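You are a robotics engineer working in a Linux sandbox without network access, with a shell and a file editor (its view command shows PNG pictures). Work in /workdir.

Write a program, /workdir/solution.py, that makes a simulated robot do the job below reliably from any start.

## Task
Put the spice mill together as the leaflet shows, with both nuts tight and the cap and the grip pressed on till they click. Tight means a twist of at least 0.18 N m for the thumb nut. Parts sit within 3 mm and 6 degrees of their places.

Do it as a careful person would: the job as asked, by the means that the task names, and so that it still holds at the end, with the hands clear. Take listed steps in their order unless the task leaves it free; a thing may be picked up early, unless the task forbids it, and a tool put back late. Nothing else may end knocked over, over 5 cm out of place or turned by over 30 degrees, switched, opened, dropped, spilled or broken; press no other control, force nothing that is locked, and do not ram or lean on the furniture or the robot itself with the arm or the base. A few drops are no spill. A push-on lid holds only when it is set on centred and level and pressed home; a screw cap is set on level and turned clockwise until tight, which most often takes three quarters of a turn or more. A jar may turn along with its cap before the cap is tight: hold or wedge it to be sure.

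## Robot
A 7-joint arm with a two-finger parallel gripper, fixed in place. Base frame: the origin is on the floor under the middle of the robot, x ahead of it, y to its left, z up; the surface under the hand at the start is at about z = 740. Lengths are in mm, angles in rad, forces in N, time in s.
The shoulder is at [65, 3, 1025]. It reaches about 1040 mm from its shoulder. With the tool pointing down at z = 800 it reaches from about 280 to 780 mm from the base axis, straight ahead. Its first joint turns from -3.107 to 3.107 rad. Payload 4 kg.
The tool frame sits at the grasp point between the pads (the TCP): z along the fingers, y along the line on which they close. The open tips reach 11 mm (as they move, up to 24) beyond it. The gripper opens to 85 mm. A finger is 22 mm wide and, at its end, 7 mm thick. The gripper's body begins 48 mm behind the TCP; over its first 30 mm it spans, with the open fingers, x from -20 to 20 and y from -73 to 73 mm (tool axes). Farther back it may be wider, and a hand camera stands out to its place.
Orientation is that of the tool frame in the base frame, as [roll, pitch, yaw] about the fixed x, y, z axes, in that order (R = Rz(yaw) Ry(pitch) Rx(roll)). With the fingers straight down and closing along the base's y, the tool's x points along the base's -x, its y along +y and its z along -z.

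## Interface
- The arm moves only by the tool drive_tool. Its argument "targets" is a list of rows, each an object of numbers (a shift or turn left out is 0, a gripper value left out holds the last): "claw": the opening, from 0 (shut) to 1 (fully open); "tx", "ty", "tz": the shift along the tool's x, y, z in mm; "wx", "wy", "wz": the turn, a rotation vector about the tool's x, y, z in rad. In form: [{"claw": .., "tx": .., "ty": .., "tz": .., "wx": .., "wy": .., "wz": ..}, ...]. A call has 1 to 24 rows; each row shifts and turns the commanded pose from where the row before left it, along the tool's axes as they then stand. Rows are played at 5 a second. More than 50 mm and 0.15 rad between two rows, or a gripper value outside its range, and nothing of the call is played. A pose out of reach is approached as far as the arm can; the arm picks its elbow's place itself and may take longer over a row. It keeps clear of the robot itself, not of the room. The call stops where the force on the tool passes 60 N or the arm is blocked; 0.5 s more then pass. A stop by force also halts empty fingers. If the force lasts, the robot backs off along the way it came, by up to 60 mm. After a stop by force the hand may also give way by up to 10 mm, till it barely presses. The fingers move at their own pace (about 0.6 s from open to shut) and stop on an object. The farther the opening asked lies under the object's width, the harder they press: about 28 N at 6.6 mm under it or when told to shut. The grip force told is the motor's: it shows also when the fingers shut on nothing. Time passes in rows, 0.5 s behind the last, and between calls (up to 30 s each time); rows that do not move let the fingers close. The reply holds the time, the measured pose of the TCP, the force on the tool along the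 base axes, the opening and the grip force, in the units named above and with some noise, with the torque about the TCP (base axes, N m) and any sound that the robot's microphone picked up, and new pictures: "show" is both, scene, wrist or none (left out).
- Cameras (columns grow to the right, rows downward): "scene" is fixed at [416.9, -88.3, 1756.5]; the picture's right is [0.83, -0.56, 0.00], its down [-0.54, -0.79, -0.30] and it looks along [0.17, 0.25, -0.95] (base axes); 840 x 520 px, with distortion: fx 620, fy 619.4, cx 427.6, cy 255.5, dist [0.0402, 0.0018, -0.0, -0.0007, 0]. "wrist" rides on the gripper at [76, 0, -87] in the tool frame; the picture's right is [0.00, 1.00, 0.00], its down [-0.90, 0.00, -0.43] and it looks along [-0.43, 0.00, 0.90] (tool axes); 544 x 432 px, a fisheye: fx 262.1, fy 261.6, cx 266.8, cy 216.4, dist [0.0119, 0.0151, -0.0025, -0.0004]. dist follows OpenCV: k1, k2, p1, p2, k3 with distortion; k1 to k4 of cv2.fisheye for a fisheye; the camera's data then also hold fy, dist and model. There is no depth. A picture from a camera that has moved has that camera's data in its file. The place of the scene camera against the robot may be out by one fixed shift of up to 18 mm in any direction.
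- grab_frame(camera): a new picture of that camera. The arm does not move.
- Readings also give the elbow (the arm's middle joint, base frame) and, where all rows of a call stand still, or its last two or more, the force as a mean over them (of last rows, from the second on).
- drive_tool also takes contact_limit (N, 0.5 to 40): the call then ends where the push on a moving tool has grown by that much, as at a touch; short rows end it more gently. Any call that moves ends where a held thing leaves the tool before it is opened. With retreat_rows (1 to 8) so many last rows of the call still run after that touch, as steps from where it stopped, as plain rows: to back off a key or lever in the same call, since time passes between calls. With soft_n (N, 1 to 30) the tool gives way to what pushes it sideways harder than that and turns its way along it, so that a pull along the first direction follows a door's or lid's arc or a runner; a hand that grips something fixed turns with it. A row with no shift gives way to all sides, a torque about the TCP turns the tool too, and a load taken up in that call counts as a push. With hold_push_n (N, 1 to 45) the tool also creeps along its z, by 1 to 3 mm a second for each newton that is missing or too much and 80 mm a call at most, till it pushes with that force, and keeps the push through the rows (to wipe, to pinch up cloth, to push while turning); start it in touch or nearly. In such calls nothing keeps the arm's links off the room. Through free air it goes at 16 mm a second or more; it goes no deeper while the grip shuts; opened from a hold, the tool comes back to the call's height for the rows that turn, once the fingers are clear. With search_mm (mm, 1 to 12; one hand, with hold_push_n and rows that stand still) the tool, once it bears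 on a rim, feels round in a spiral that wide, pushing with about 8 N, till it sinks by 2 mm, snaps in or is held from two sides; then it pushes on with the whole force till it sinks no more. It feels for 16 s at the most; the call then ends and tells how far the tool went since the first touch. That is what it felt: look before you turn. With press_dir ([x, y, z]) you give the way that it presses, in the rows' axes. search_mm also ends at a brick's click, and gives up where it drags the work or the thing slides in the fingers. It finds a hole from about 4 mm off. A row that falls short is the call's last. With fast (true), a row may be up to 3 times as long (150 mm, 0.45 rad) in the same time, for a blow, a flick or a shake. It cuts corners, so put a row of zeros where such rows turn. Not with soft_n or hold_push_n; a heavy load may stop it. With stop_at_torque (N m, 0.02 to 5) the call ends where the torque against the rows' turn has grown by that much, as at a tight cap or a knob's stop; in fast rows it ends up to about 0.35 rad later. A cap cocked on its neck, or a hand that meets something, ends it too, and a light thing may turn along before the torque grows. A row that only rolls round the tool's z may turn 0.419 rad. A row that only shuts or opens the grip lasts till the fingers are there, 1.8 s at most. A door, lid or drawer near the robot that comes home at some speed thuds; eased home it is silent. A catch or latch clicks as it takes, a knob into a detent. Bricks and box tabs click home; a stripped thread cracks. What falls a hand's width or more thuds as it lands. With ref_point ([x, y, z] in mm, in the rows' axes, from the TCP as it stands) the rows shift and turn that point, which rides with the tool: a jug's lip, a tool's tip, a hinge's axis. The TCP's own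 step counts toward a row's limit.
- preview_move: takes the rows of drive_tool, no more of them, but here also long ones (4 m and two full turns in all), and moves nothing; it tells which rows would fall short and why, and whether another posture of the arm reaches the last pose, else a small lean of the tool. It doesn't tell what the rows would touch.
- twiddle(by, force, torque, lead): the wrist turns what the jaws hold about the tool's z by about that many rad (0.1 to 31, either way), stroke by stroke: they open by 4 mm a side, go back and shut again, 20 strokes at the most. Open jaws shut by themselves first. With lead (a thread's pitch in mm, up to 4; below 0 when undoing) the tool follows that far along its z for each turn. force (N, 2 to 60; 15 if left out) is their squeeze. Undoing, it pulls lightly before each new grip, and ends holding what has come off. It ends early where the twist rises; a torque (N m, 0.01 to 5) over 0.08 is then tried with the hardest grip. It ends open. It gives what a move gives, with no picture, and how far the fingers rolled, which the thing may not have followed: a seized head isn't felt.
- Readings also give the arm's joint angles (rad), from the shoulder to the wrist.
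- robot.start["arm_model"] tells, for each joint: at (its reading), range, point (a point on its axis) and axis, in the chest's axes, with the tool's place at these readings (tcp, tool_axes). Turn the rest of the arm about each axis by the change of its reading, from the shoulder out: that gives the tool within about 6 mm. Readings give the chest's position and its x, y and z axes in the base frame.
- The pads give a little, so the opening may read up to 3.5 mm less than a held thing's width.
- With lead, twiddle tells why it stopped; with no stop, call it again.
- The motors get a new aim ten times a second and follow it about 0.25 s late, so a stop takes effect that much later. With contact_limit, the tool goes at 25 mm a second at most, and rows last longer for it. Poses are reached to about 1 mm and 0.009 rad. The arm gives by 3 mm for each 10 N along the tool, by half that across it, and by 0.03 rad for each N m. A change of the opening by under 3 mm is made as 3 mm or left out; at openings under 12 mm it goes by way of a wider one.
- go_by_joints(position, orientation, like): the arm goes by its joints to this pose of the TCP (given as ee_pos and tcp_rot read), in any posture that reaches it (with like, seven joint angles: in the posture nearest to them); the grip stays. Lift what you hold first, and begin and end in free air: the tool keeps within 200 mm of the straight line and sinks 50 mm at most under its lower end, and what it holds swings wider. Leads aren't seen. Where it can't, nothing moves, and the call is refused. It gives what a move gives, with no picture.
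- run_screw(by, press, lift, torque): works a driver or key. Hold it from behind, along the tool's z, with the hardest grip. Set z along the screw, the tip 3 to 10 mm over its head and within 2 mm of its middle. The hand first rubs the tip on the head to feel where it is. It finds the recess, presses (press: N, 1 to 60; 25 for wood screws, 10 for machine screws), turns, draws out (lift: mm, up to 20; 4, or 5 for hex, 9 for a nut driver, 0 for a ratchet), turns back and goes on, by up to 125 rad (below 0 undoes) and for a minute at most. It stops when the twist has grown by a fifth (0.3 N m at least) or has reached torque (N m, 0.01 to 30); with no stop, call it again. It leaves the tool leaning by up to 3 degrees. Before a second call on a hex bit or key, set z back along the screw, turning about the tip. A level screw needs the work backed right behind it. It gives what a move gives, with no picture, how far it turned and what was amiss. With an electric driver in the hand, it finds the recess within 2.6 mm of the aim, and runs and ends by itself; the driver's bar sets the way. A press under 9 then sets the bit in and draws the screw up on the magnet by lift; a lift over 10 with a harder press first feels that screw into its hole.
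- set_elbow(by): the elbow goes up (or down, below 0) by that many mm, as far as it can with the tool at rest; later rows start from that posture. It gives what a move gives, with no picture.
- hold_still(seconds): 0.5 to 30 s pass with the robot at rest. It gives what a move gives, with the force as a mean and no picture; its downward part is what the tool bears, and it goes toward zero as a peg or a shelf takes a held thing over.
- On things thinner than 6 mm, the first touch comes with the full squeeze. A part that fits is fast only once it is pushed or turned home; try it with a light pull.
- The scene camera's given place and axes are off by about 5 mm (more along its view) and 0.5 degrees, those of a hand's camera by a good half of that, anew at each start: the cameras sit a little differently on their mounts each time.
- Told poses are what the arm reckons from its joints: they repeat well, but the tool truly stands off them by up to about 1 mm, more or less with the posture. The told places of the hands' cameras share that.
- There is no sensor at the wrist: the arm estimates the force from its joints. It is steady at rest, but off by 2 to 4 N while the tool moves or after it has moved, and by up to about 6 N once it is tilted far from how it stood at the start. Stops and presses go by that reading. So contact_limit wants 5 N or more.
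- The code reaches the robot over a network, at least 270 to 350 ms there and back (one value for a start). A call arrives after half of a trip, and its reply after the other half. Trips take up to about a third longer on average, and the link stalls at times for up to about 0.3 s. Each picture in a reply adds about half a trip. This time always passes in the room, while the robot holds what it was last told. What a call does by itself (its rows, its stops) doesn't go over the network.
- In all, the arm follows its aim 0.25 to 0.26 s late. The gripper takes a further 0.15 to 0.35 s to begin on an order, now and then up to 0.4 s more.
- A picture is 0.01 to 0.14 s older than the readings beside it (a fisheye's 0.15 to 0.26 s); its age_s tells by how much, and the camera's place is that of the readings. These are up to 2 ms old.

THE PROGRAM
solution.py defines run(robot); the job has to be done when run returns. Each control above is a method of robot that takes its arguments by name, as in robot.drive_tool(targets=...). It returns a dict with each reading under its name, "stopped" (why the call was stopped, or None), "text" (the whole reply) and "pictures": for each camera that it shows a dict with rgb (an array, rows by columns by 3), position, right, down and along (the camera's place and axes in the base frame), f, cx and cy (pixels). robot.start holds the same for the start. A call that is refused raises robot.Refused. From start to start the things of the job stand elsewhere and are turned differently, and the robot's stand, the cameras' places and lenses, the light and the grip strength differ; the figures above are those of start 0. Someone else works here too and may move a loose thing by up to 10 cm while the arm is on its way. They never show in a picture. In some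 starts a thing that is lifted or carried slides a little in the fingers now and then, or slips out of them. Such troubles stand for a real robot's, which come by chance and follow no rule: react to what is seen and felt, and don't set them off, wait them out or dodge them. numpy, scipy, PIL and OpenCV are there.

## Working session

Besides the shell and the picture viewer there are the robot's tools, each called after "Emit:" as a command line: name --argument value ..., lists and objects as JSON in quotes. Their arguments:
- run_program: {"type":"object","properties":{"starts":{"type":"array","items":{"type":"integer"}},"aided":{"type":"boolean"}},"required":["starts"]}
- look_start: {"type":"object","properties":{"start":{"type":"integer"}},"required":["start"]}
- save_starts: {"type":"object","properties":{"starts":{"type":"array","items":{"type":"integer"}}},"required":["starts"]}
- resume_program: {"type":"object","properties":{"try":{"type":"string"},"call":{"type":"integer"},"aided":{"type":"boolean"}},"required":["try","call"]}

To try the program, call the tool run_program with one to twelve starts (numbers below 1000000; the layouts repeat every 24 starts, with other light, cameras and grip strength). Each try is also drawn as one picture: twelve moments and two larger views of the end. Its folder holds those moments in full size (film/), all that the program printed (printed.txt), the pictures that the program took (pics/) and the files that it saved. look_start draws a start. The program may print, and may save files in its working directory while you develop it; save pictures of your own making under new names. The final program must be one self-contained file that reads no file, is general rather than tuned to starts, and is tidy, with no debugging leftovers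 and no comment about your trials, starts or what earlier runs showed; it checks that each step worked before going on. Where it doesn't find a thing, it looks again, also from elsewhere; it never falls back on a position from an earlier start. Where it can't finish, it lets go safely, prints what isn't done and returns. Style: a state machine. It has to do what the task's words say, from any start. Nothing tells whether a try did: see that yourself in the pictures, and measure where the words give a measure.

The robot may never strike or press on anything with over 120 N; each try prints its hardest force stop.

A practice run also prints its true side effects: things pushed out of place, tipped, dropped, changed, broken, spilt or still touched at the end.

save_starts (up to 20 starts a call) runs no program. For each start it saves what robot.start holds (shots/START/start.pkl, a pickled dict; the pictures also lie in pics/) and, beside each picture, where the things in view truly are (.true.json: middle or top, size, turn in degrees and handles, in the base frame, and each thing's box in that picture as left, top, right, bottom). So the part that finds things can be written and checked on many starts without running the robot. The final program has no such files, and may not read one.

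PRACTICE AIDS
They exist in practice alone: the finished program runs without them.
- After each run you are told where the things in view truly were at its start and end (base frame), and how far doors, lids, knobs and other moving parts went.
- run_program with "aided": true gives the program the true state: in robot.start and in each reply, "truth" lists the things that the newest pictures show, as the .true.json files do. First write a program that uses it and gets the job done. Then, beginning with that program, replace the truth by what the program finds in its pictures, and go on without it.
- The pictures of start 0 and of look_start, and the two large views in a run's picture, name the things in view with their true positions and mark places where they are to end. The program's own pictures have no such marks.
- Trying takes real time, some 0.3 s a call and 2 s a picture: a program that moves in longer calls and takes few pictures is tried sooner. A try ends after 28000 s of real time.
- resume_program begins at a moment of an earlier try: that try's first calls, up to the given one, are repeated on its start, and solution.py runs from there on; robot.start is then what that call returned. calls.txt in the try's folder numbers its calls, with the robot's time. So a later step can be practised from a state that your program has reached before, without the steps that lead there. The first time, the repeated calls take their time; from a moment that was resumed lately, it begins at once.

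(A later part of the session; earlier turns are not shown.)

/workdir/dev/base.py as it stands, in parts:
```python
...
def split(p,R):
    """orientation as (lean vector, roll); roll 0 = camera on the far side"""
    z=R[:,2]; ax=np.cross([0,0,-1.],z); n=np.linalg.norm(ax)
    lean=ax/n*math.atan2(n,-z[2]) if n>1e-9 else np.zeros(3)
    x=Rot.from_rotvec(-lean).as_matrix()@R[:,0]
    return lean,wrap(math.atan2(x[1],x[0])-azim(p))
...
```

```bash
cd /workdir/dev; cat job.py | sed -n 420,900p
```

```text
            return State.SURVEY
        part = next(t for t in bench.loose if t.kind == self.step.kind)
        if part.kind == 'arm':
            self.read_square()
        if self.setbacks[self.step] or self.picks[self.step]:
            return State.EXAMINE
        self.last_seen = part.middle
        for _ in range(3):
            self.plan, self.staging = self.choose_plan(part)
            view = self.look_from(backed_off(self.plan.grasp.tool, 55))
            bench.forget(part)
            found = spot(view, [part] + headings(view, part, 0.3), 12, bench.things())[0]
            if 0.6 < found.pose.tilt < 2.5:
                found = fit([view], found, (20, 20, 0.8, 0.1, 0.1, 0.5), bench.things())
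            elif part.kind == 'spindle':
                found.pose = upright(found.pose.p, bench.trays['teal tray'].pose.yaw)
            trace('close', found.middle, found.middle - part.middle, math.degrees(found.pose.yaw), math.degrees(found.pose.tilt), found.match)
            if found.match < 0.45:
                raise Setback('it is not clearly where it was')
            bench.loose.insert(0, found)
            if np.linalg.norm(found.middle - part.middle) < 6:
                self.part = found
                return State.PICK
            part = found
        raise Setback('it does not stay in one place')

    def examine(self):
        """Look from three sides at a part that has fallen or been moved, and may lie askew on something."""
        bench = self.bench
        part = next(t for t in bench.loose if t.kind == self.step.kind)
        out, near = level(self.arm.azimuth(part.middle)), 150 + 0.5 * part.shape.radius
        views = [self.vantage(part.middle, (near, near + 30, near + 70), [a * out for a in leans], roll)
                 for roll, leans in ((-1.5, (0, 0.25, 0.5, 0.8)), (0, (0, 0.2, 0.7, 0.9)), (1.5, (0, 0.25, 0.5, 0.8)))]
        views = [view for view in views if view] or [self.overview(part.middle)]
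        bench.forget(part)
        others = bench.things()
        found = bench.fit_askew(views, part)
        trace('examined', len(views), found.middle, found.middle - part.middle, math.degrees(found.pose.yaw), math.degrees(found.pose.tilt), found.match)
        painted = ramp(np.mean([paint_match(view, found, others) for view in views]), 0, 0.5)
        novel = np.mean([share for view in views for share in bench.novelty(view, [found])])
        trace('novel', painted, novel)
        if found.match * painted * novel < SURE or any(found.overlaps(t) for t in others if t.kind == found.kind):
            bench.false_leads.append(part.middle)
            raise Setback('it is not where it seemed to be')
        if self.seat and self.is_home(found):
            return self.accept(found)
        self.part, self.last_seen = found, found.middle
        bench.loose.insert(0, found)
        if self.seat and found.kind in FASTENING and self.is_ready(found) and self.setbacks[self.step] % 3:
            return FASTENING[found.kind]
        return State.PICK

    def pick(self):
        arm, bench, part = self.arm, self.bench, self.part
        self.picks[self.step] += 1
        if self.picks[self.step] > MOST_PICKS:
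            return State.GIVE_UP
        self.plan, self.staging = self.choose_plan(part)
        grasp, opening, _ = self.plan
        trace('grasp', grasp.tool.p, arm.lean_and_roll(grasp.tool), opening, self.staging, arm.lean_and_roll(self.plan.goal @ grasp.held.inv()))
        bench.foiled.append(grasp.tool)
        self.travel(backed_off(grasp.tool, 45), opening=opening, still=1)
        if not arm.approach(grasp.tool, grasp.tool.R[:, 2], (8, 0)):
            raise Setback('something is in the way of the fingers')
        bench.forget(part)
        arm.grip(0)
        if part.kind == 'nut' and abs(part.pose.R[2, 2]) > 0.9 and arm.reading['opening'] > KNURL_CRESTS:
            arm.grip(opening)
            turned = grasp.tool.turned(UP * KNURL_PITCH / 2, part.middle)
            arm.go(arm.aim.turned(UP * KNURL_PITCH / 2, part.middle), still=1)
            arm.grip(0)
            grasp = grasp._replace(tool=turned)
        error = grasp.tool.R.T @ (grasp.tool.p - arm.pose.p) * (1, 0, 1)
        trace('closed', error, arm.reading['opening'], arm.reading['grip_force'], arm.reading['ft_force'])
        if not -5 < arm.reading['opening'] - grasp.hold.width < 2.5:
            raise Setback('the fingers did not close on it')
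        self.held, bench.false_leads, bench.foiled = grasp.held.shifted(error), [], []
        return State.SCREW if part.kind == 'nut' and self.depth_in_mill(part) else State.LIFT

    def lift(self):
        """Take the part out of the mill, out of its socket, or off the table."""
        arm, part = self.arm, self.part
        if self.depth_in_mill(part):
            self.withdraw()
        else:
            self.origin = part.pose
            if part.kind == 'spindle' and part.pose.tilt < 0.3:
                self.unplug()
            else:
                arm.go(arm.drawn_in(arm.aim.shifted(UP * self.headroom)), step=10)
        if self.staging:
            return State.SET_DOWN
        self.place = self.body.inv() @ self.plan.goal
        return State.AIM

    def unplug(self):
        """Ease the spindle out of its socket with a twist; if it jams and the tray comes along, put both back."""
        arm, start, axis = self.arm, self.arm.aim, self.part.pose.p
        tray = fit_outline(arm.view(), self.bench.trays['teal tray'])
        eased = [start.turned(UP * 0.1 * math.sin(k * math.pi / 3), axis).shifted(UP * 1.25 * k) for k in range(1, 13)]
        arm.run(eased + arm.path([eased[-1], arm.drawn_in(start.shifted(UP * self.headroom))], 10), still=2)
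        trace('unplug', tray.match, outline_match(arm.view(), tray), tray.pose.p - self.bench.trays['teal tray'].pose.p)
        if outline_match(arm.view(), tray) < 0.5 * tray.match - 0.05 * self.setbacks[self.step]:
            arm.feel(start, 9, 2.5)
            self.bench.foiled.append(self.plan.grasp.tool)
            self.release()
            raise Setback('it sticks in its socket')

    def see_load(self, view):
        """Measure how the part sits in the fingers; tells whether it was made out. A small round part rides up a
        little as they squeeze it; a part that has slid has gone downwards or tipped."""
        self.insist_on_load()
        expected, y = self.load(view.tool), view.tool.R[:, 1]
        pinch = view.tool((0, 0, tip_reach(self.arm.opening) - self.plan.grasp.hold.depth))
        down = unit(y * y[2] - UP)
        axes = np.array([np.cross(y, down), y, down]).T
        risen, play = ((0,), (1.0, 0.8, 0.12)) if self.step.kind in REPEATS else ((-0.6, -2, -4, -6), (0.5, 0.8, 1.2))

        def slid(pose, sunk=0.0, tipped=0.0, aside=(0, 0)):
            return pose.turned(y * tipped, pinch).shifted(axes @ (*aside, sunk))

        def refit(pose, slack=(*play, 0.008, 0.012, 0.008)):
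            return fit([view], expected.at(pose), slack, axes=axes, pivot=pinch)

        def merit(thing):
            sideways, _, sunk = ((thing.pose @ expected.pose.inv())(pinch) - pinch) @ axes
            return thing.match - min(0.03 * sideways ** 2, 0.12) - 0.03 * (not -2.8 < sunk < 0.6)

        def beside(thing):
            tips = (-0.1, -0.05, 0.05, 0.1) if thing.kind in REPEATS else ()
            spins = np.arange(-6, 7) * 0.04 if thing.kind == 'hopper' else ()
            return ([slid(thing.pose, sunk) for sunk in (-1.5, 1.5)] + [slid(thing.pose, tipped=a) for a in tips]
                    + [thing.pose @ upright((0, 0, 0), a) for a in spins])

        seeds = ([slid(expected.pose, sunk) for sunk in (*risen, 1.5, 3, 5, 7.5)]
                 + [slid(expected.pose, aside=aside) for aside in ((-1.6, 0), (1.6, 0), (0, -1.3), (0, 1.3))])
        found = climb(max(map(refit, seeds), key=merit), beside, refit, merit, 0.04)
        if merit(found) < 0.45:
            seeds = [slid(expected.pose, sunk, 0.08 * tips) for sunk in range(-9, 14, 3) for tips in range(-7, 8)]
            seeds = sorted(seeds, key=lambda pose: -slide(view, expected.at(pose), 2)[0])[:6]
            other = max((refit(pose, (2, 0.6, 1, 0.02, 0.08, 0.02)) for pose in seeds), key=merit)
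            found = other if merit(other) > max(merit(found) + 0.05, 0.33) else found
        trace('load', view.tool.R.T @ (found.middle - expected.middle), view.tool.R.T @ turn_of(found.pose.R @ expected.pose.R.T), found.match)
        if found.match > 0.28:
            self.held = view.tool.inv() @ found.pose
        return found.match > 0.28

    def read_square(self):
        """Look straight down on the spindle to see how its square is turned."""
        R = self.arm.posed(self.body.p, np.zeros(3), 0.0).R
        view = self.look_from(Pose(self.body((0, 0, 235)) - R @ LENS, R))
        collar = fit([view], self.bench.mill[-1], (2, 2, 0.1, 0.001, 0.001, 0.001), reaches=(10, 6, 3, 2))
        self.square = wrap(square_heading(view, collar.pose((0, 0, 17))) - self.body.yaw, math.pi / 2)
        trace('square', math.degrees(self.square), collar.match)

    def fit_body(self, view, mill, hiders):
        return fit([view], mill[0], (3, 3, 0.2, 0.001, 0.001, 0.03), mill[1:] + hiders)

    def see_mill(self, view, *hiders):
        """Measure where the body stands, and move the parts on it along."""
        def refit(pose):
            return self.fit_body(view, carried(self.bench.mill, self.body, pose), list(hiders))

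        def beside(body):
            shifts = [upright(by * axis, 0) for by in (-6, -3, 3, 6) for axis in (X, Y)]
            return [body.pose @ move for move in shifts + [upright((0, 0, 0), a) for a in (-0.05, 0.05)]]

        found = refit(self.body)
        if found.match < 0.62:
            found = climb(found, beside, refit, margin=0.1)
        trace('mill', found.pose.p, found.pose.p - self.body.p, math.degrees(found.pose.yaw - self.body.yaw), found.match)
        self.mill_lost = found.match < max(0.45 - 0.03 * self.setbacks[self.step], 0.3)
        if self.mill_lost:
            raise Setback('the mill is not clearly where it was')
        self.move_mill(found.pose)

    def move_mill(self, pose):
        if self.seat and np.linalg.norm(pose.p - self.body.p) > 3:
            self.seat = pose @ self.body.inv() @ self.seat
        self.bench.mill = carried(self.bench.mill, self.body, pose)

    def find_mill(self):
        """Look for the mill from well above, from one side after the other."""
        arm, bench = self.arm, self.bench
        top, target = bench.mill[2 if len(bench.mill) > 2 else 0], self.body((0, 0, 120))
        out = level(arm.azimuth(target))
        arm.rise(TABLE + 290)
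        for roll in (0.0, -1.2, 1.2):
            view = self.vantage(target, (260, 290, 230), [lean * out for lean in (0.2, 0.0, 0.44)], roll)
            if view:
                hiders = [self.load(view.tool)] if self.held is not None else []
                seeds = [t for x, y in itertools.product(range(-100, 101, 50), repeat=2)
                         for t in headings(view, top.at(top.pose.shifted((x, y, 0))), 0.8)]
                mills = [carried(bench.mill, top.pose, t.pose) for t in [top] + spot(view, seeds, 30, hiders)]
                found = max((self.fit_body(view, mill, hiders) for mill in mills), key=lambda t: t.match)
                trace('mill again', found.pose.p, found.pose.p - self.body.p, found.match)
                if found.match > SURE:
                    self.move_mill(found.pose)
                    self.mill_lost = False
                    return State.AIM if hiders else State.CHECK if self.seat else self.next_step()
        raise Setback('the mill cannot be made out')

    def set_down(self):
        """Put the part on the table: the body where the work is done, any other part to take it up anew."""
        arm, bench, kind = self.arm, self.bench, self.step.kind
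        goal = self.plan.goal
        self.see_load(self.look_from(goal.shifted(UP * self.headroom) @ self.held.inv()))
        tool = goal @ self.held.inv()
        if not arm.reaches(tool):
            raise Setback('it has turned in the fingers')
        arm.go(tool.shifted(UP * 12), step=10, still=1)
        arm.feel(tool.shifted(-UP * 6), 8 if kind != 'body' else 12, 1.2, enough=8)
        trace('down', arm.pose.p[2] - tool.p[2], arm.reading['ft_force'])
        self.release()
        if kind != 'body':
            self.seat = None
            self.untwist()
            return State.FIND_MILL if self.mill_lost else State.LOCATE
        bench.forget(self.part)
        placed = resting(kind, goal.R, self.part.middle, TABLE)
        found = spot(arm.view(), [placed], 10, bench.things())[0]
        trace('body', found.pose.p, found.pose.p - placed.pose.p, found.match)
        if found.match < SURE:
            raise Setback('it is not where it was put')
        bench.mill.append(found)
        return State.LOCATE

    def aim(self):
        """Bring the part beside its seat and measure both in one picture."""
        bench, step = self.bench, self.step
        aside = self.body.R @ {'drawer': (0, 0, 12), 'arm': (0, -66, 0)}.get(step.kind, (0, -50, 0))
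        hover = (self.body @ self.place).shifted(aside - self.way * (step.way_in + 12))
        view = self.look_from(hover @ self.held.inv())
        if not self.see_load(view) and self.setbacks[step] < MOST_SETBACKS / 2:
            raise Setback('it cannot be made out in the fingers')
        self.see_mill(view, self.load(view.tool))
        *sideways, sunk = self.held.p - self.plan.grasp.held.p
        if step.kind == 'nut' and (self.held.tilt < math.pi - 0.06 or math.hypot(*sideways) > 2.5 or sunk < -4):
            raise Setback('it has shifted in the fingers')
        self.seat = self.body @ self.place
        if step.guide != 'body':
            self.see_guide(view)
        return State.INSERT

    def see_guide(self, view):
        """Move the seat to where the part that guides the step's part really stands; the crank may have turned."""
        bench, step = self.bench, self.step
        guide = next(t for t in bench.mill if t.kind == step.guide)
        hiders = bench.things(but=guide) + [self.load(view.tool)]
        slack = (0.4, 0.4, 0.3, 0.015, 0.015, 0.01) if step.guide == 'spindle' else (1, 1, 0.3, 0.005, 0.005, 0.05)
        turned = [guide.at(guide.pose.turned(UP * a)) for a in spread(-math.pi, math.pi, 0.07) if step.guide == 'arm']
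        seeds = [guide] + sorted(turned, key=lambda t: -slide(view, t, 2)[0])[:3]
        found = max((fit([view], seed, slack, hiders, pivot=guide.pose.p) for seed in seeds), key=lambda t: t.match)
        trace('guide', self.body.inv()(found.pose(step.mouth)), math.degrees(found.pose.yaw - self.body.yaw), found.match)
        if found.match > 0.25:
            bench.mill[bench.mill.index(guide)] = found
            self.seat = self.seat.shifted((found.pose(step.mouth) - self.seat.p) * (1, 1, 0))

    def insert(self):
        """Bring the part to the mouth of its way in, push it in and let go."""
        arm, step, way = self.arm, self.step, self.way
        aside = UP * (step.kind == 'drawer') + self.body.R @ NUDGES[self.misses[step] % len(NUDGES)]
        tool = self.seat.shifted(aside - way * step.proud) @ self.held.inv()
        left = step.way_in - step.proud
        if arm.feel(tool.shifted(-way * (left + 12)), 9, 10) > 8 or not arm.approach(tool, way, (left + 7, left + 2)):
            raise Setback('something is in its way')
        if step.kind in ('hopper', 'spindle'):
            arm.approach(tool, way, (15,))
        short = self.push_in(tool)
        if step.kind == 'grip' and short > PIN_MISSED:
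            return self.aim_again('it does not find its pin')
        if step.kind == 'nut':
            return State.THREAD
        if step.kind == 'arm':
            self.turn_crank()
        if step.kind == 'grip' and arm.heard['pop']:
            self.push_in(arm.aim.shifted(way * 7))
        self.release()
        if step.kind == 'grip' and not self.is_ready(self.bench.fit_askew([arm.view()], self.part)):
            raise Setback('it has not slid down its pin')
        return FASTENING.get(step.kind, State.CHECK)

    def push_in(self, tool):
        """Feel along the way in towards a pose of the tool, and round for the hole where the part bears on a rim;
        tells how far short it ends. Fingertips that stand out below the part touch down before it does."""
        arm, way, left = self.arm, self.way, math.inf
        force, beyond, enough = PUSHES.get(self.step.kind, (9, 3.5, 3.5))
        tips = self.held.inv()(UP * tip_reach(self.plan.grasp.hold.width))
        enough += np.clip(-tips[2], 0, 4.5)
        for tries in itertools.count():
            before, left = left, arm.feel(tool.shifted(way * beyond), force, 2.0, beyond + enough) - beyond
            trace('in', left, self.body.inv()(self.load().pose.p), arm.reading['ft_force'], arm.reading['stopped'])
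            self.insist_on_load()
            if left < enough:
                return left
            if tries == 3 or before - left < 1.5 or self.step.kind == 'drawer':
                raise Setback('it does not go in')
            self.feel_round()
            rest = (tool.p - arm.aim.p) @ way
            if rest < enough:
                return rest
            tool = arm.aim.shifted(way * rest)

    def aim_again(self, trouble):
        """Lift the part off the stud or pin that it has missed, for a try a little to one side."""
        self.arm.go(self.arm.aim.shifted(UP * 10), step=5, still=2)
        self.misses[self.step] += 1
        if self.misses[self.step] % len(NUDGES) == 0:
            raise Setback(trouble)
        return State.AIM

    def feel_round(self):
        arm = self.arm
        way = (arm.aim.R.T @ self.way).tolist()
        arm.call('drive_tool', targets=[STILL] * 3, hold_push_n=7, search_mm=4, press_dir=way)
        trace('search', arm.reading['text'][arm.reading['text'].find('the tool went'):], self.body.inv()(self.load().pose.p))

    def turn_crank(self):
        """Turn the arm to where the leaflet shows it, and a little beyond first, for the play on the square."""
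        arm, hub = self.arm, self.load().pose.p
        off = wrap(self.body.yaw - self.load().pose.yaw)
        if abs(off) > 0.03:
            start = arm.aim.shifted(UP * 0.5)
            angles = np.r_[np.linspace(0, off + math.copysign(0.14, off), 12), off]
            arm.run([start.turned(UP * a, hub) for a in angles], still=1)
        self.seat = upright(self.seat.p, self.body.yaw)

    def thread(self):
        """Turn the nut on by the wrist, and make sure by a light pull that it has taken the thread."""
        arm = self.arm
        arm.call('drive_tool', targets=[{'wz': 0.25}] * 4, hold_push_n=6, ref_point=self.held.p.tolist())
        height = arm.pose.p[2]
        for rise in [6.0] + [1.5] * 6:
            arm.go(arm.aim.shifted(UP * rise), step=1.6, still=3)
            trace('pull', arm.reading['mean force'], arm.pose.p[2] - height)
            self.insist_on_load()
            if arm.reading['mean force'][2] < -5.5:
                arm.go(arm.aim.shifted(-UP * 2.5))
                return State.SCREW
            if arm.pose.p[2] > height + 2.5:
                break
        return self.aim_again('it does not take the thread')

    def screw(self):
        """Run the nut down its stud until the twist is well above what counts as tight."""
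        arm, twist, slips = self.arm, 0.0, 0
        for _ in range(7):
            arm.call('twiddle', by=31, force=15, torque=TIGHTEN_TO, lead=1.0)
            trace('twiddle', arm.reading['text'][arm.reading['text'].find('fingers rolled'):], self.body.inv()(self.load().pose.p))
            stopped = arm.reading['stopped'] or ''
            slipped = re.search(r'at about ([\d.]+) N m', stopped)
            slips += bool(slipped)
            twist = max(twist, float(slipped[1]) if slipped else TIGHTEN_TO * ('torque' in stopped))
            if twist > 1.4 * TIGHT or slips == 3 or stopped and not slipped:
                break
        self.tight = twist > TIGHT
        arm.unwind()
        self.release()
        return State.CHECK

    def press(self):
        """Press the cap down with the shut fingertips until it clicks."""
        arm = self.arm
        cap = next(t for t in self.bench.mill + [Thing('cap', self.seat)] if t.kind == 'cap')
        top = self.body((0, 0, CAP_TOP)) * UP + cap.pose.p * (1, 1, 0)
        tool = arm.posed(top + UP * tip_reach(0), np.zeros(3), arm.lean_and_roll(arm.aim)[1])
        self.travel(tool.shifted(UP * 40))
        arm.go(tool.shifted(UP * 20), opening=0, still=5)
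        if not arm.approach(tool, -UP, (12,)):
            raise Setback('something is in the way of the fingers')
        arm.feel(tool.shifted(-UP * 4), 7, 1.5, 20)
        trace('touch', arm.pose.p[2] - tool.p[2], arm.reading['ft_force'], arm.heard)
        for force in (20, 30, 40):
            if not self.clicked:
                arm.call('drive_tool', targets=[STILL] * 10, hold_push_n=force)
                trace('press', force, arm.pose.p - tool.p, arm.reading['mean force'], arm.heard)
        arm.go(arm.aim.shifted(UP * 25), step=6, still=2)
        arm.go(tool.shifted(UP * 35), opening=60, still=4, show='wrist')
        return State.FINISH if cap in self.bench.mill else State.CHECK

    def pinch(self):
        """Squeeze the grip onto the crank from the side, since a push from above would lever the cap off."""
        arm, bench, opening = self.arm, self.bench, 70
        middle, points = self.seat((0, 0, 11.5)), bench.points()
        approaches = [level(arm.azimuth(middle) + side * a) for a in (0.8, 1.0, 0.6, 1.2, 0.4) for side in (1, -1)]
        tools = [Pose(middle - 10 * z, np.array([np.cross(y, z), y, z]).T) for z in approaches for y in (UP, -UP)]
        tools = [tool for tool in tools if abs(arm.lean_and_roll(tool)[1]) < math.pi / 2
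                 and all(arm.reaches(p) and bench.room(hand_shape(opening), p, points) > 5
                         for p in (tool, backed_off(tool, 35), backed_off(tool, 70)))]
        if not tools:
            raise Setback('there is no room to pinch it')
        tool = tools[0]
        self.travel(backed_off(tool, 70), opening=opening, still=2)
        trace('side', arm.lean_and_roll(tool), arm.reading['joint angles'], arm.reading['elbow'], turn_of(arm.pose.R @ tool.R.T))
        if not arm.approach(tool, tool.R[:, 2], (35, 8, 0)):
            raise Setback('something is in the way of the fingers')
        for squeezed in (52, 0):
            arm.grip(squeezed)
        arm.run([], still=3)
        trace('pinched', arm.reading['opening'], arm.reading['grip_force'], arm.reading['ft_force'], arm.pose.p - tool.p, arm.heard)
        arm.grip(opening)
        arm.go(backed_off(tool, 45), step=12, still=2)
        return State.CHECK

    def check(self):
        """See whether the part sits in its place, sticks on its way there, or is gone."""
        bench, step = self.bench, self.step
        seated = Thing(step.kind, self.seat)
        view = None
        if step.kind == 'drawer':
            view = self.vantage(seated.pose((0, -35, 20)), (180, 210, 240), [a * self.way for a in (0.85, 0.7)])
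        if step.kind == 'grip':
            view = self.vantage(seated.middle, (170, 200, 240), [a * self.body.R[:, 1] for a in (0, 0.2)])
        view = view or self.arm.view()
        bench.forget(self.part)
        self.see_mill(view, seated)
        homes = [drooped(self.seat, angle) for angle in (0, 0.06, 0.12) if step.kind == 'arm' or not angle]
        seeds = homes + [self.seat.shifted(-self.way * out) for out in range(3, step.way_in + 4, 3)]
        fits = [fit([view], seated.at(pose), (0.8, 0.8, 0.8, 0.03, 0.03, 0.03), bench.mill) for pose in seeds]
        found = max(fits, key=lambda t: t.match + 0.05 * (t in fits[:len(homes)]))
        trace('check', self.body.inv()(found.pose.p), math.degrees(found.pose.tilt), math.degrees(found.pose.yaw - self.body.yaw), found.match, [t.match for t in fits[:6]])
        if step.proud and self.fast and (found.match < 0.45 or step.kind != 'nut'):
            return self.accept(seated)
        if found.match > SURE and self.is_home(found):
            return self.accept(found)
        bench.loose.insert(0, found if found.match > SURE else seated)
        self.last_seen = self.seat.p
        raise Setback('it is not home')

    def is_ready(self, part):
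        """Whether a part sits straight on its pin, so that it can be pressed home; a loose crank hangs lower."""
        *aside, rise = part.pose.p - self.seat.p
        return math.hypot(*aside, max(rise, 0)) < 6 and rise > -9 and part.pose.tilt < 0.2

    def is_home(self, part):
        off = part.pose.p - self.seat.p
        askew = abs(wrap(part.pose.yaw - self.seat.yaw, math.pi)) * (part.kind in ('drawer', 'deck', 'hopper'))
        rise, tilt = (4, 0.2) if part.kind == 'arm' else (3, 0.11)
        return (self.fast and np.linalg.norm(off) < 5 and -off @ self.way < rise
                and part.pose.tilt < tilt and askew < 0.06)

    def accept(self, part):
        """Count a part to the mill and go on to the next step."""
        bench = self.bench
        if part.kind != 'spindle':
            pose = upright([*part.pose.p[:2], self.seat.p[2]], part.pose.yaw)
            part = part.at(drooped(pose, CRANK_DROOP) if part.kind == 'arm' else pose)
        bench.mill.append(part)
        cap_is_off = part.kind == 'grip' and self.arm.heard['pop']
        self.place, self.seat, self.tight, self.arm.heard = None, None, False, collections.Counter()
        return State.PRESS if cap_is_off else self.next_step()

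    def next_step(self):
        return State.LOCATE if len(self.bench.mill) < len(STEPS) else State.FINISH

    def recover(self):
        """Draw back from whatever went wrong and choose where to go on."""
        bench, step = self.bench, self.step
        self.draw_back()
        if self.holding() and self.setbacks[step] % (4 if step.kind == 'spindle' else 2) == 0:
            return self.put_back()
        if self.holding() and self.staging:
            return State.SET_DOWN
        if self.mill_lost:
            return State.FIND_MILL
        if self.holding():
            return State.AIM
        if len(bench.mill) == len(STEPS):
            return State.PRESS if self.failed is State.PRESS else State.FINISH
        if self.failed in (State.INSERT, State.THREAD, State.SCREW, State.PRESS, State.PINCH):
            return State.CHECK
        return State.ORIENT if len(bench.trays) < 2 else State.LOCATE if self.calibrated else State.SURVEY

    def give_up(self):
        """Put down what is held, take the hand clear and tell what is not done."""
        arm = self.arm
        with contextlib.suppress(Setback, self.robot.Refused, ValueError):
            self.draw_back()
            if self.holding():
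                self.put_back()
                self.set_down()
```

```bash
cd /workdir/dev; sed -n 900,930p job.py; cat tr.sh; grep -n "SETBACK" ../runs/033*/trace.txt | cut -c1-200
```

```text
                self.set_down()
        with contextlib.suppress(self.robot.Refused):
            if self.holding():
                arm.follow(arm.path([arm.aim, arm.aim.shifted(-UP * 250)], 11), contact_limit=8)
                arm.grip(self.plan.opening)
            arm.rise(TABLE + 290)
        left = [step.name for step in STEPS[len(self.bench.mill):]]
        print('Not done:', ', '.join(left) or ('spindle cap' if self.failed is State.PRESS else 'the last look'))
        return State.DONE

    def finish(self):
        """Take the hand well clear and look the whole mill over."""
        bench, amiss = self.bench, []
        view = self.overview(self.body.p)
        self.see_mill(view)
        for step, part in zip(STEPS, bench.mill):
            others = bench.things(but=part)
            found = fit([view], part, (1.5, 1.5, 0.5, 0.02, 0.02, 0.03), others)
            trace('last', step.kind, share_shown(view, part, others), found.match)
            if share_shown(view, part, others) > 0.5 and found.match < 0.25:
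                amiss.append(step.name)
        print('Not seen in place at the end: ' + ', '.join(amiss) if amiss else 'The mill is put together.')
        return State.DONE


def run(robot):
    Job(robot).run()
#!/bin/bash
# tr.sh run [from-pattern] : compact trace
d=../runs/$1; [ -d $d ] || d=$(ls -d ../runs/$1* | head -1)
sed -n "/${2:-LOCATE body}/,\$p" $d/trace.txt | grep -v -E "${X:-search [a-z]+ (\(|None)|leg |== (PICK|AIM|INSERT|CHECK|SET_DOWN|RECOVER|LOCATE)|stopped: |\] pull}" | sed -E 's/stopped in row [0-9]+: the force on the tool changed by as much as was asked.*/TOUCH/; s/. stopped in row 3: it sank and bears again, or is held from two sides; the commanded pose is now the measured one/SANK/; s/the tool went since the first touch://; s/  +/ /g; s/\[ /[/g; s/ cpu=.*//' | cut -c1-${W:-160}
../runs/033_start266/trace.txt:130:[98] SETBACK it is not clearly where it was 
../runs/033_start266/trace.txt:252:[200] SETBACK stopped in row 6: the held thing left the tool; the commanded pose is now the measured one 
../runs/033_start268/trace.txt:135:[104] SETBACK the fingers did not close on it 
../runs/033_start270/trace.txt:75:[54] SETBACK the fingers did not close on it 
../runs/033_start270/trace.txt:125:[93] SETBACK it is not clearly where it was 
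../runs/033_start271/trace.txt:121:[82] SETBACK it does not go in 
../runs/033_start272/trace.txt:34:[22] SETBACK it is not clearly where it was 
../runs/033_start273/trace.txt:29:[16] SETBACK stopped in row 3: the arm was blocked; the commanded pose is now the measured one 
```

```bash
cd /workdir/dev; sed -n 108,140p ../runs/033_start271/trace.txt | cut -c1-200; echo ------; sed -n 20,48p ../runs/033_start273/trace.txt | cut -c1-200; echo -----; grep -n "\] mill" ../runs/033_start266/trace.txt | cut -c1-140
```

```text
[69] closed [ 0.01 -0.    0.22] 9.90 39.90 (-2.00, 0.40, 0.60)
[69] == LIFT spindle t=253 cpu=85 mb=625
[72] unplug 0.69 0.66 [ 3.78 -1.01  0.  ]
[72] == AIM spindle t=260 cpu=85 mb=625
[73] load [-0.12 -1.12  0.01] [-0. -0. -0.] 0.47
[73] mill [562.3  -20.73 740.1 ] [ 0.55  0.05 -0.06] -0.11 0.73
[73] == INSERT spindle t=265 cpu=85 mb=625
[75] leg 43 [ 1.59 -0.16 -0.52] (-0.90, 1.10, -0.70)
[76] leg 38 [-0.61  0.14  0.08] (-1.50, -0.10, -0.90)
[77] leg 15 [ 0.29  0.24 -0.02] (-1.80, 1.20, -0.70)
[79] in 12.89 [ 0.01  0.61 68.88] (-1.70, 0.60, -0.70) stopped in row 5: the force on the tool changed by as much as was asked; the commanded pose now lies on the row's line, as far along as the tool 
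[80] search the tool went since the first touch: [-0.4, -0.3, -0.8] [-0.39  0.59 68.1 ]
[82] in 12.08 [ 0.8  -1.23 68.09] (-0.20, 1.10, 1.20) stopped in row 4: the force on the tool changed by as much as was asked; the commanded pose now lies on the row's line, as far along as the tool g
[82] SETBACK it does not go in 
[82] == RECOVER spindle t=297 cpu=85 mb=625
[84] == AIM spindle t=301 cpu=85 mb=625
[85] load [-0.18  0.5  -0.06] [-0.  -0.1 -0. ] 0.47
[85] mill [562.53 -20.85 740.03] [ 0.23 -0.12 -0.08] 0.03 0.77
[85] == INSERT spindle t=303 cpu=86 mb=625
[87] leg 43 [-0.34 -0.18 -0.61] (-0.40, 1.20, -0.60)
[88] leg 38 [ 0.06 -0.48  0.69] (-0.40, 0.00, -0.30)
[91] leg 15 [-0.44 -0.08  5.09] (-0.40, 0.60, 0.20)
[93] in 20.09 [ 0.44 -0.72 76.09] (-0.50, 0.40, 0.30) stopped in row 4: the force on the tool changed by as much as was asked; the commanded pose now lies on the row's line, as far along as the tool g
[94] stopped: drive_tool stopped in row 3: it sank and bears again, or is held from two sides; the commanded pose is now the measured one
[94] search the tool went since the first touch: [-3.2, -0.9, -19.6] | stopped in row 3: it sank and bears again, or is held from two sides; the commanded pose is now the measured one [ 1.09 -3.49 56.
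[96] == CHECK spindle t=326 cpu=86 mb=625
[96] mill [562.38 -20.65 740.  ] [-0.15  0.2  -0.03] 0.12 0.85
[96] check [-0.34 -0.5  56.18] 0.26 180.16 0.61 (0.61, 0.58, 0.47, 0.45, 0.42, 0.40)
[96] == LOCATE hopper t=326 cpu=86 mb=625
[97] close [ 743.73 -268.31  767.07] [-1.55  0.82  0.29] -89.78 0.01 0.49
[97] == PICK hopper t=330 cpu=87 mb=625
[97] grasp [ 743.24 -268.18  787.25] ([-0.02 -0.08  0.  ], 0.12) 75.90 False ([-0.02 -0.08  0.  ], -0.26)
[99] leg 8 [-0.52  0.01  0.58] (-0.80, 0.40, -0.50)
------
[10] == LOCATE body t=71 cpu=43 mb=521
[11] close [ 572.8  -470.19  791.95] [ 0.28 -0.26  0.3 ] -150.53 0.02 0.76
[11] == PICK body t=80 cpu=44 mb=521
[11] grasp [ 572.8  -470.19  799.63] ([-0. -0.  0.], 1.26) 76 True ([-0.  0.  0.], 1.57)
[13] leg 8 [ 0.7   0.59 -0.13] (-0.40, -0.50, 0.80)
[14] leg 0 [-0.1   0.69 -0.53] (0.40, -2.20, -0.30)
[15] closed [-0.34  0.   -0.63] 57.50 34.70 (1.10, -1.60, 0.40)
[15] == LIFT body t=88 cpu=44 mb=521
[16] stopped: drive_tool stopped in row 3: the arm was blocked; the commanded pose is now the measured one
[16] SETBACK stopped in row 3: the arm was blocked; the commanded pose is now the measured one 
[16] == RECOVER body t=90 cpu=44 mb=521
[17] == SET_DOWN body t=91 cpu=44 mb=521
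[18] load [ 0.02 -0.64  0.11] [-0.  0.  0.] 0.65
[20] down 1.19 (-0.20, -0.70, -15.70)
[22] body [ 440.39 -319.15  739.87] [-0.04 -0.07 -0.13] 0.75
[22] == LOCATE spice catcher t=106 cpu=46 mb=521
[23] close [ 769.21 -246.2   762.37] [-0.26 -0.23  0.51] -134.90 0.02 0.59
[23] == PICK spice catcher t=112 cpu=46 mb=521
[23] grasp [ 745.34 -222.41  775.83] ([-0.11 -0.11  0.  ], -0.47) 35.50 False ([-0.09 -0.12  0.  ], 0.01)
[25] leg 8 [ 0.   -0.03  0.86] (1.80, -0.80, 0.30)
[26] leg 0 [-0.24  0.21 -0.13] (0.20, -0.90, -0.30)
[27] closed [ 0.34 -0.   -0.08] 17.60 34.80 (0.30, -0.80, 0.30)
[27] == LIFT spice catcher t=120 cpu=46 mb=521
[28] == AIM spice catcher t=122 cpu=46 mb=521
[30] load [-0.14  0.92 -0.34] [-0.    0.01  0.  ] 0.52
[30] mill [ 440.37 -319.05  739.91] [-0.01  0.11  0.04] 0.01 0.63
[30] == INSERT spice catcher t=130 cpu=47 mb=521
[32] leg 59 [ 0.3  -0.39 -0.06] (-1.60, 0.40, -0.40)
[33] leg 54 [-0.05 -0.5  -0.36] (0.10, -0.10, 0.30)
-----
43:[29] mill [532.94  42.02 740.03] [0.16 0.32 0.12] 0.07 0.64
49:[36] mill [533.    41.68 740.  ] [ 0.06 -0.34 -0.03] 0.05 0.74
61:[44] mill [532.58  42.12 740.09] [-0.42  0.44  0.09] -0.00 0.76
67:[51] mill [532.71  41.79 740.04] [ 0.14 -0.33 -0.05] -0.04 0.71
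79:[58] mill [533.27  42.06 740.  ] [ 0.55  0.26 -0.05] 0.04 0.64
86:[65] mill [532.75  41.71 739.93] [-0.52 -0.35 -0.06] 0.07 0.73
99:[74] mill [533.17  41.91 739.87] [ 0.41  0.21 -0.06] -0.08 0.78
106:[82] mill [532.77  41.8  739.86] [-0.4  -0.11 -0.01] 0.01 0.82
118:[90] mill [533.45  42.15 739.86] [0.69 0.35 0.  ] 0.02 0.88
126:[97] mill [533.31  42.03 739.84] [-0.14 -0.12 -0.02] -0.03 0.82
147:[113] mill [533.35  42.33 739.79] [ 0.04  0.3  -0.06] -0.09 0.75
161:[126] mill [533.7   41.99 739.76] [ 0.35 -0.34 -0.03] -0.08 0.84
173:[137] mill [532.79  42.12 739.75] [-0.91  0.13 -0.01] 0.10 0.85
187:[150] mill [533.17  41.75 739.73] [ 0.38 -0.37 -0.02] -0.08 0.79
199:[157] mill [533.72  42.11 739.67] [ 0.55  0.36 -0.06] 0.04 0.88
206:[164] mill [533.5   41.88 739.66] [-0.22 -0.23 -0.01] 0.20 0.75
218:[171] mill [533.65  42.11 739.66] [0.16 0.23 0.01] -0.21 0.90
225:[178] mill [533.51  42.16 739.65] [-0.15  0.05 -0.01] 0.12 0.80
270:[214] mill [532.79  42.58 739.69] [-0.71  0.42  0.04] -0.20 0.71
277:[221] mill [532.76  42.36 739.67] [-0.04 -0.22 -0.02] 0.01 0.92
289:[230] mill [533.7   42.31 739.63] [ 0.94 -0.05 -0.04] 0.11 0.90
302:[244] mill [533.67  42.12 739.62] [-0.03 -0.19 -0.01] 0.07 0.83
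327:[264] mill [533.34  41.92 739.63] [-0.33 -0.2   0.01] -0.12 0.90
341:[280] mill [532.96  42.01 739.65] [-0.38  0.09  0.02] 0.06 0.86
344:[281] mill [533.44  42.11 739.65] [0.49 0.1  0.  ] 0.11 0.71
```

```bash
cd /workdir/dev; ls ../runs/033_start273 | head -20; python - <<'E'
import re
t=open('../runs/033_start273/calls.log').read().split('\n')
for l in t[:60]:
    if re.match(r'\[?1[4-7]\b',l): print(l[:700])
E
cat arm.py
```

```text
calls.log
calls.txt
film
film.png
pics
printed.txt
solution.py
states.pkl
trace.txt
[14] drive_tool {'contact_limit': 9.0} 4 -> time_s: 86.1 | ee_pos: [572.7, -469.5, 799.1] | tcp_rot: [-3.142, 0.002, 0.517] | ft_force: [0.4, -2.2, -0.3] | moment: [0.24, 0.1, 0.21] | opening: 76.4 | grip_force: 0.0 | joint angles: [-0.787, 1.196, -0.171, 0.616, 0.164, 1.339, 1.204] | elbow: [332.1, -281.0, 1179.9] | joints allow a turn about the tool's z of: [4.538, -1.92] | chest position: [-0.1, -0.0, 1024.9] | chest axes: [[1.0, 0.0, 0.0], [0.0, 1.0, 0.0], [0.0, 0.0, 1.0]]
[15] drive_tool {} 1 -> time_s: 88.1 | ee_pos: [572.8, -469.5, 799.0] | tcp_rot: [3.131, 0.002, 0.517] | ft_force: [1.1, -1.6, 0.4] | mean force: [0.04, -1.11, 0.54] | moment: [0.34, 0.22, 0.1] | opening: 57.5 | grip_force: 34.7 | joint angles: [-0.787, 1.183, -0.169, 0.644, 0.166, 1.314, 1.199] | elbow: [331.0, -280.1, 1184.9] | joints allow a turn about the tool's z of: [4.538, -1.92] | chest position: [-0.1, -0.0, 1024.9] | chest axes: [[1.0, 0.0, 0.0], [0.0, 1.0, 0.0], [0.0, 0.0, 1.0]]
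[16] drive_tool {} 3 -> time_s: 90.0 | ee_pos: [568.8, -465.7, 799.9] | tcp_rot: [-3.133, 0.007, 0.519] | ft_force: [-3.5, 2.5, -0.8] | moment: [-0.29, -0.27, -0.07] | opening: 58.0 | grip_force: 34.8 | joint angles: [-0.787, 1.183, -0.168, 0.642, 0.164, 1.335, 1.201] | elbow: [331.0, -279.0, 1185.0] | joints allow a turn about the tool's z of: [4.538, -1.92] | chest position: [-0.1, -0.0, 1024.9] | chest axes: [[1.0, 0.0, 0.0], [0.0, 1.0, 0.0], [0.0, 0.0, 1.0]] | stops so far: 1 | stopped in row 3: the arm was blocked; the commanded pose is now the measured one
[17] drive_tool {} 2 -> time_s: 91.2 | ee_pos: [568.9, -465.7, 799.9] | tcp_rot: [-3.133, 0.007, 0.519] | ft_force: [-3.4, 2.5, -0.8] | mean force: [-3.38, 2.44, -0.87] | moment: [-0.24, -0.24, -0.02] | opening: 58.0 | grip_force: 34.7 | joint angles: [-0.787, 1.183, -0.168, 0.642, 0.164, 1.335, 1.201] | elbow: [331.0, -279.0, 1185.0] | joints allow a turn about the tool's z of: [4.538, -1.92] | chest position: [-0.1, -0.0, 1024.9] | chest axes: [[1.0, 0.0, 0.0], [0.0, 1.0, 0.0], [0.0, 0.0, 1.0]] | stops so far: 1


# ---------------------------------------------------------------- the arm

WRIST, FOREARM, UPPER_ARM = 309.5, 314.4, 420.8
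LONGEST_SPAN = 720.0
LENS, SIGHT = np.array([76.0, 0.0, -87.0]), np.array([-0.43, 0.0, 0.90])
STILL = {'tx': 0.0}


class Setback(Exception):
    """A step did not go as it should."""


class Arm:
    """Drives the tool and keeps the pose that it was last told to take.

    An orientation is told as a lean away from straight down and a roll, which is 0 with the camera on the far side.
    """

    def __init__(self, robot):
        start = robot.start
        self.robot, self.reading, self.mount = robot, start, Pose()
        self.heard = collections.Counter()
        self.aim = self.pose
        first, second = start['arm_model']['point'][:2]
        self.shoulder = Pose(start['chest position'], np.transpose(start['chest axes']))([*first[:2], second[2]])

    @property
    def pose(self):
        return Pose(self.reading['ee_pos'], Rotation.from_euler('xyz', self.reading['tcp_rot']).as_matrix())

    @property
    def opening(self):
        return int(np.clip(round(self.reading['opening']), 0, 85))

    @property
    def at_limit(self):
        return 'out of reach' in self.reading.get('text', '')

    @property
    def twisted(self):
        """Whether the arm is far from its plain posture."""
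        joints = np.abs(self.reading['joint angles'])
        return joints[2] > 1.2 or joints[4] > 2.0 or joints[6] > 2.9 or abs(self.lean_and_roll(self.pose)[1]) > 2.6

    def azimuth(self, p):
        return heading(p - self.shoulder)

    def lean_and_roll(self, pose):
        lean = turn_of(swing(-UP, pose.R[:, 2]))
        return lean, wrap(heading(turn(-lean) @ pose.R[:, 0]) - self.azimuth(pose.p))

    def posed(self, p, lean, roll):
        return Pose(p, turn(lean) @ turn(UP * (self.azimuth(p) + roll)) @ np.diag([1.0, -1.0, -1.0]))

    def wrist(self, pose):
        return pose.p - WRIST * pose.R[:, 2] - self.shoulder

    def reaches(self, pose):
        """Whether the arm can take a pose with its elbow up and its wrist joints clear of their stops."""
        wrist = self.wrist(pose)
        span = np.linalg.norm(wrist)
        if not 255 < span <= LONGEST_SPAN or abs(self.lean_and_roll(pose)[1]) > 2.4:
            return False
        side = level(heading(wrist) + math.pi / 2)
        bend = math.acos((span ** 2 + FOREARM ** 2 - UPPER_ARM ** 2) / (2 * span * FOREARM))
        forearm = turn(side * bend) @ wrist / span
        hinge = np.cross(forearm, pose.R[:, 2])
        x, y, _ = (hinge * np.sign(hinge @ side) + 0.3 * side) @ pose.R
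        return abs(math.atan2(x, -y)) < 2.5 and angle_between(forearm, pose.R[:, 2]) < 1.85

    def drawn_in(self, pose):
        """The pose, brought towards the shoulder's axis as far as it is out of reach."""
        wrist = self.wrist(pose)
        excess = math.hypot(*wrist[:2]) - math.sqrt(LONGEST_SPAN ** 2 - wrist[2] ** 2)
        return pose.shifted(-level(heading(wrist)) * max(excess, 0.0))

    def path(self, poses, step=45.0):
        """Poses a row apart along straight lines through the given ones, without the first."""
        path = []
        for a, b in zip(poses[:-1], poses[1:]):
            (lean0, roll0), (lean1, roll1) = self.lean_and_roll(a), self.lean_and_roll(b)
            for n in itertools.count(max(1, math.ceil(np.linalg.norm(b.p - a.p) / step))):
                leg = [self.posed(a.p + (b.p - a.p) * f, lean0 + (lean1 - lean0) * f, roll0 + (roll1 - roll0) * f)
                       for f in np.linspace(0, 1, n + 1)]
                if all(np.linalg.norm(turn_of(u.R.T @ v.R)) < 0.14 for u, v in zip(leg[:-1], leg[1:])):
                    break
            path += leg[1:]
        return path

    def send(self, control, **arguments):
        self.reading = getattr(self.robot, control)(**arguments)
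        self.heard.update(re.findall('[a-z]+', self.reading.get('heard') or ''))

    def follow(self, path, opening=None, still=0, show=None, **options):
        """Play a path; tells why it stopped early, or None."""
        poses = [self.aim] + list(path) + [path[-1] if path else self.aim] * still
        steps = [a.inv() @ b for a, b in zip(poses[:-1], poses[1:])]
        rows = [dict(zip(('tx', 'ty', 'tz', 'wx', 'wy', 'wz'), np.round(np.r_[s.p, turn_of(s.R)], 6).tolist()))
                for s in steps]
        if opening is not None:
            rows[0]['claw'] = float(np.clip(opening / 85, 0, 1))
        for first in range(0, len(rows), 24):
            picture = {'show': show} if show and first + 24 >= len(rows) else {}
            self.send('drive_tool', targets=rows[first:first + 24], **options, **picture)
            if self.reading['stopped'] or self.at_limit:
                self.aim = self.pose
                return self.reading['stopped'] or 'the arm has come to a limit'
        self.aim = poses[-1]
        trace('lag', self.pose.p - self.aim.p, turn_of(self.pose.R @ self.aim.R.T), self.reading['ft_force'], np.linalg.norm(self.wrist(self.aim))) if not options and np.linalg.norm(self.pose.p - self.aim.p) > 4 else None
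        strayed = self.aim.inv() @ self.pose
        if still and not options and (np.linalg.norm(strayed.p) > 2.5 or np.linalg.norm(turn_of(strayed.R)) > 0.02):
            self.aim = self.pose
        return None

    def run(self, path, **options):
        """Play a path that nothing should stop."""
        stopped = self.follow(path, **options)
        if stopped:
            raise Setback(stopped)

    def go(self, *poses, step=45.0, **options):
        self.run(self.path([self.aim, *poses], step), **options)

    def feel(self, pose, force, step=5.0, enough=1.0):
        """Move straight towards a pose until something pushes back with `force`; tells how far short it ends.

        The force reading is noisy, so a touch more than `enough` short counts only if a second try gets no further.
        """
        way, short = unit(pose.p - self.aim.p), math.inf
        while True:
            path = self.path([self.aim, pose], step)
            leg, before = path[:23], short
            stopped = self.follow(leg, still=1, contact_limit=force)
            if stopped and 'as much as was asked' not in stopped:
                raise Setback(stopped)
            short = (pose.p - self.pose.p) @ way
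            touch = Pose(pose.p - way * short, min(leg, key=lambda p: np.linalg.norm(p.p - self.pose.p)).R)
            if stopped:
                self.aim = touch
            elif (self.aim.p - touch.p) @ way > 1.5 and np.dot(self.reading['ft_force'], way) < -4:
                self.go(touch)
            elif len(leg) == len(path):
                return short
            if short <= enough or before - short < 1.0:
                return short

    def approach(self, pose, way, legs, force=9.0):
        """Feel along a direction towards a pose, taking out the arm's following error at each of the given
        distances before it; tells whether the way was free."""
        for left in legs:
            stop = pose.shifted(-way * left)
            short = self.feel(stop, force, 6.0 if left > 4 else 3.0)
            trace('leg', left, self.pose.p - stop.p, self.reading['ft_force'])
            if (stop.p - self.aim.p) @ way > 2.5 or short > 12:
                return False
            if not self.reading['stopped']:
                self.aim = self.aim.shifted(self.pose.p - stop.p)
        return True

    def grip(self, opening):
        self.send('drive_tool', targets=[{'claw': float(np.clip(opening / 85, 0, 1))}])

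    def call(self, control, **arguments):
        """Use a control that moves the tool in its own way."""
        self.send(control, **arguments)
        self.aim = self.pose

    def rise(self, z):
        self.follow(self.path([self.aim, self.drawn_in(self.aim.shifted(UP * max(z - self.aim.p[2], 0)))]), still=1)

    def straighten(self, azimuth):
        """Take the plain posture, elbow up and tool down, well above the table."""
        home = self.posed(self.shoulder + 400 * level(azimuth) - 20 * UP, np.zeros(3), 0.0)
        self.call('go_by_joints', position=home.p.tolist(), like=[azimuth, 0.3, 0.0, 1.7, 0.0, 1.1, 0.0],
                  orientation=Rotation.from_matrix(home.R).as_euler('xyz').tolist())

    def unwind(self):
        """Roll the hand about its own axis until its joint is well within its range."""
        joint = self.reading['joint angles'][6]
        angles = np.linspace(0, joint - np.clip(joint, -0.8, 0.8), 9)[1:]
        self.run([self.aim.turned(self.aim.R[:, 2] * angle) for angle in angles], still=1)

    def view(self):
        """The wrist camera's picture from where the tool stands."""
        if 'wrist' not in self.reading.get('pictures', {}):
            self.run([], still=2, show='wrist')
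        view = View(self.reading['pictures']['wrist'], self.mount)
        view.tool, view.hand = self.pose, hand_shape(self.opening)
        return view

    def viewpoint(self, target, distance, lean, roll):
        """The tool's pose that has the camera's axis run through a target at the given distance."""
        R = self.posed(target, lean, roll).R
        return Pose(target - R @ (LENS + distance * SIGHT), R)
```

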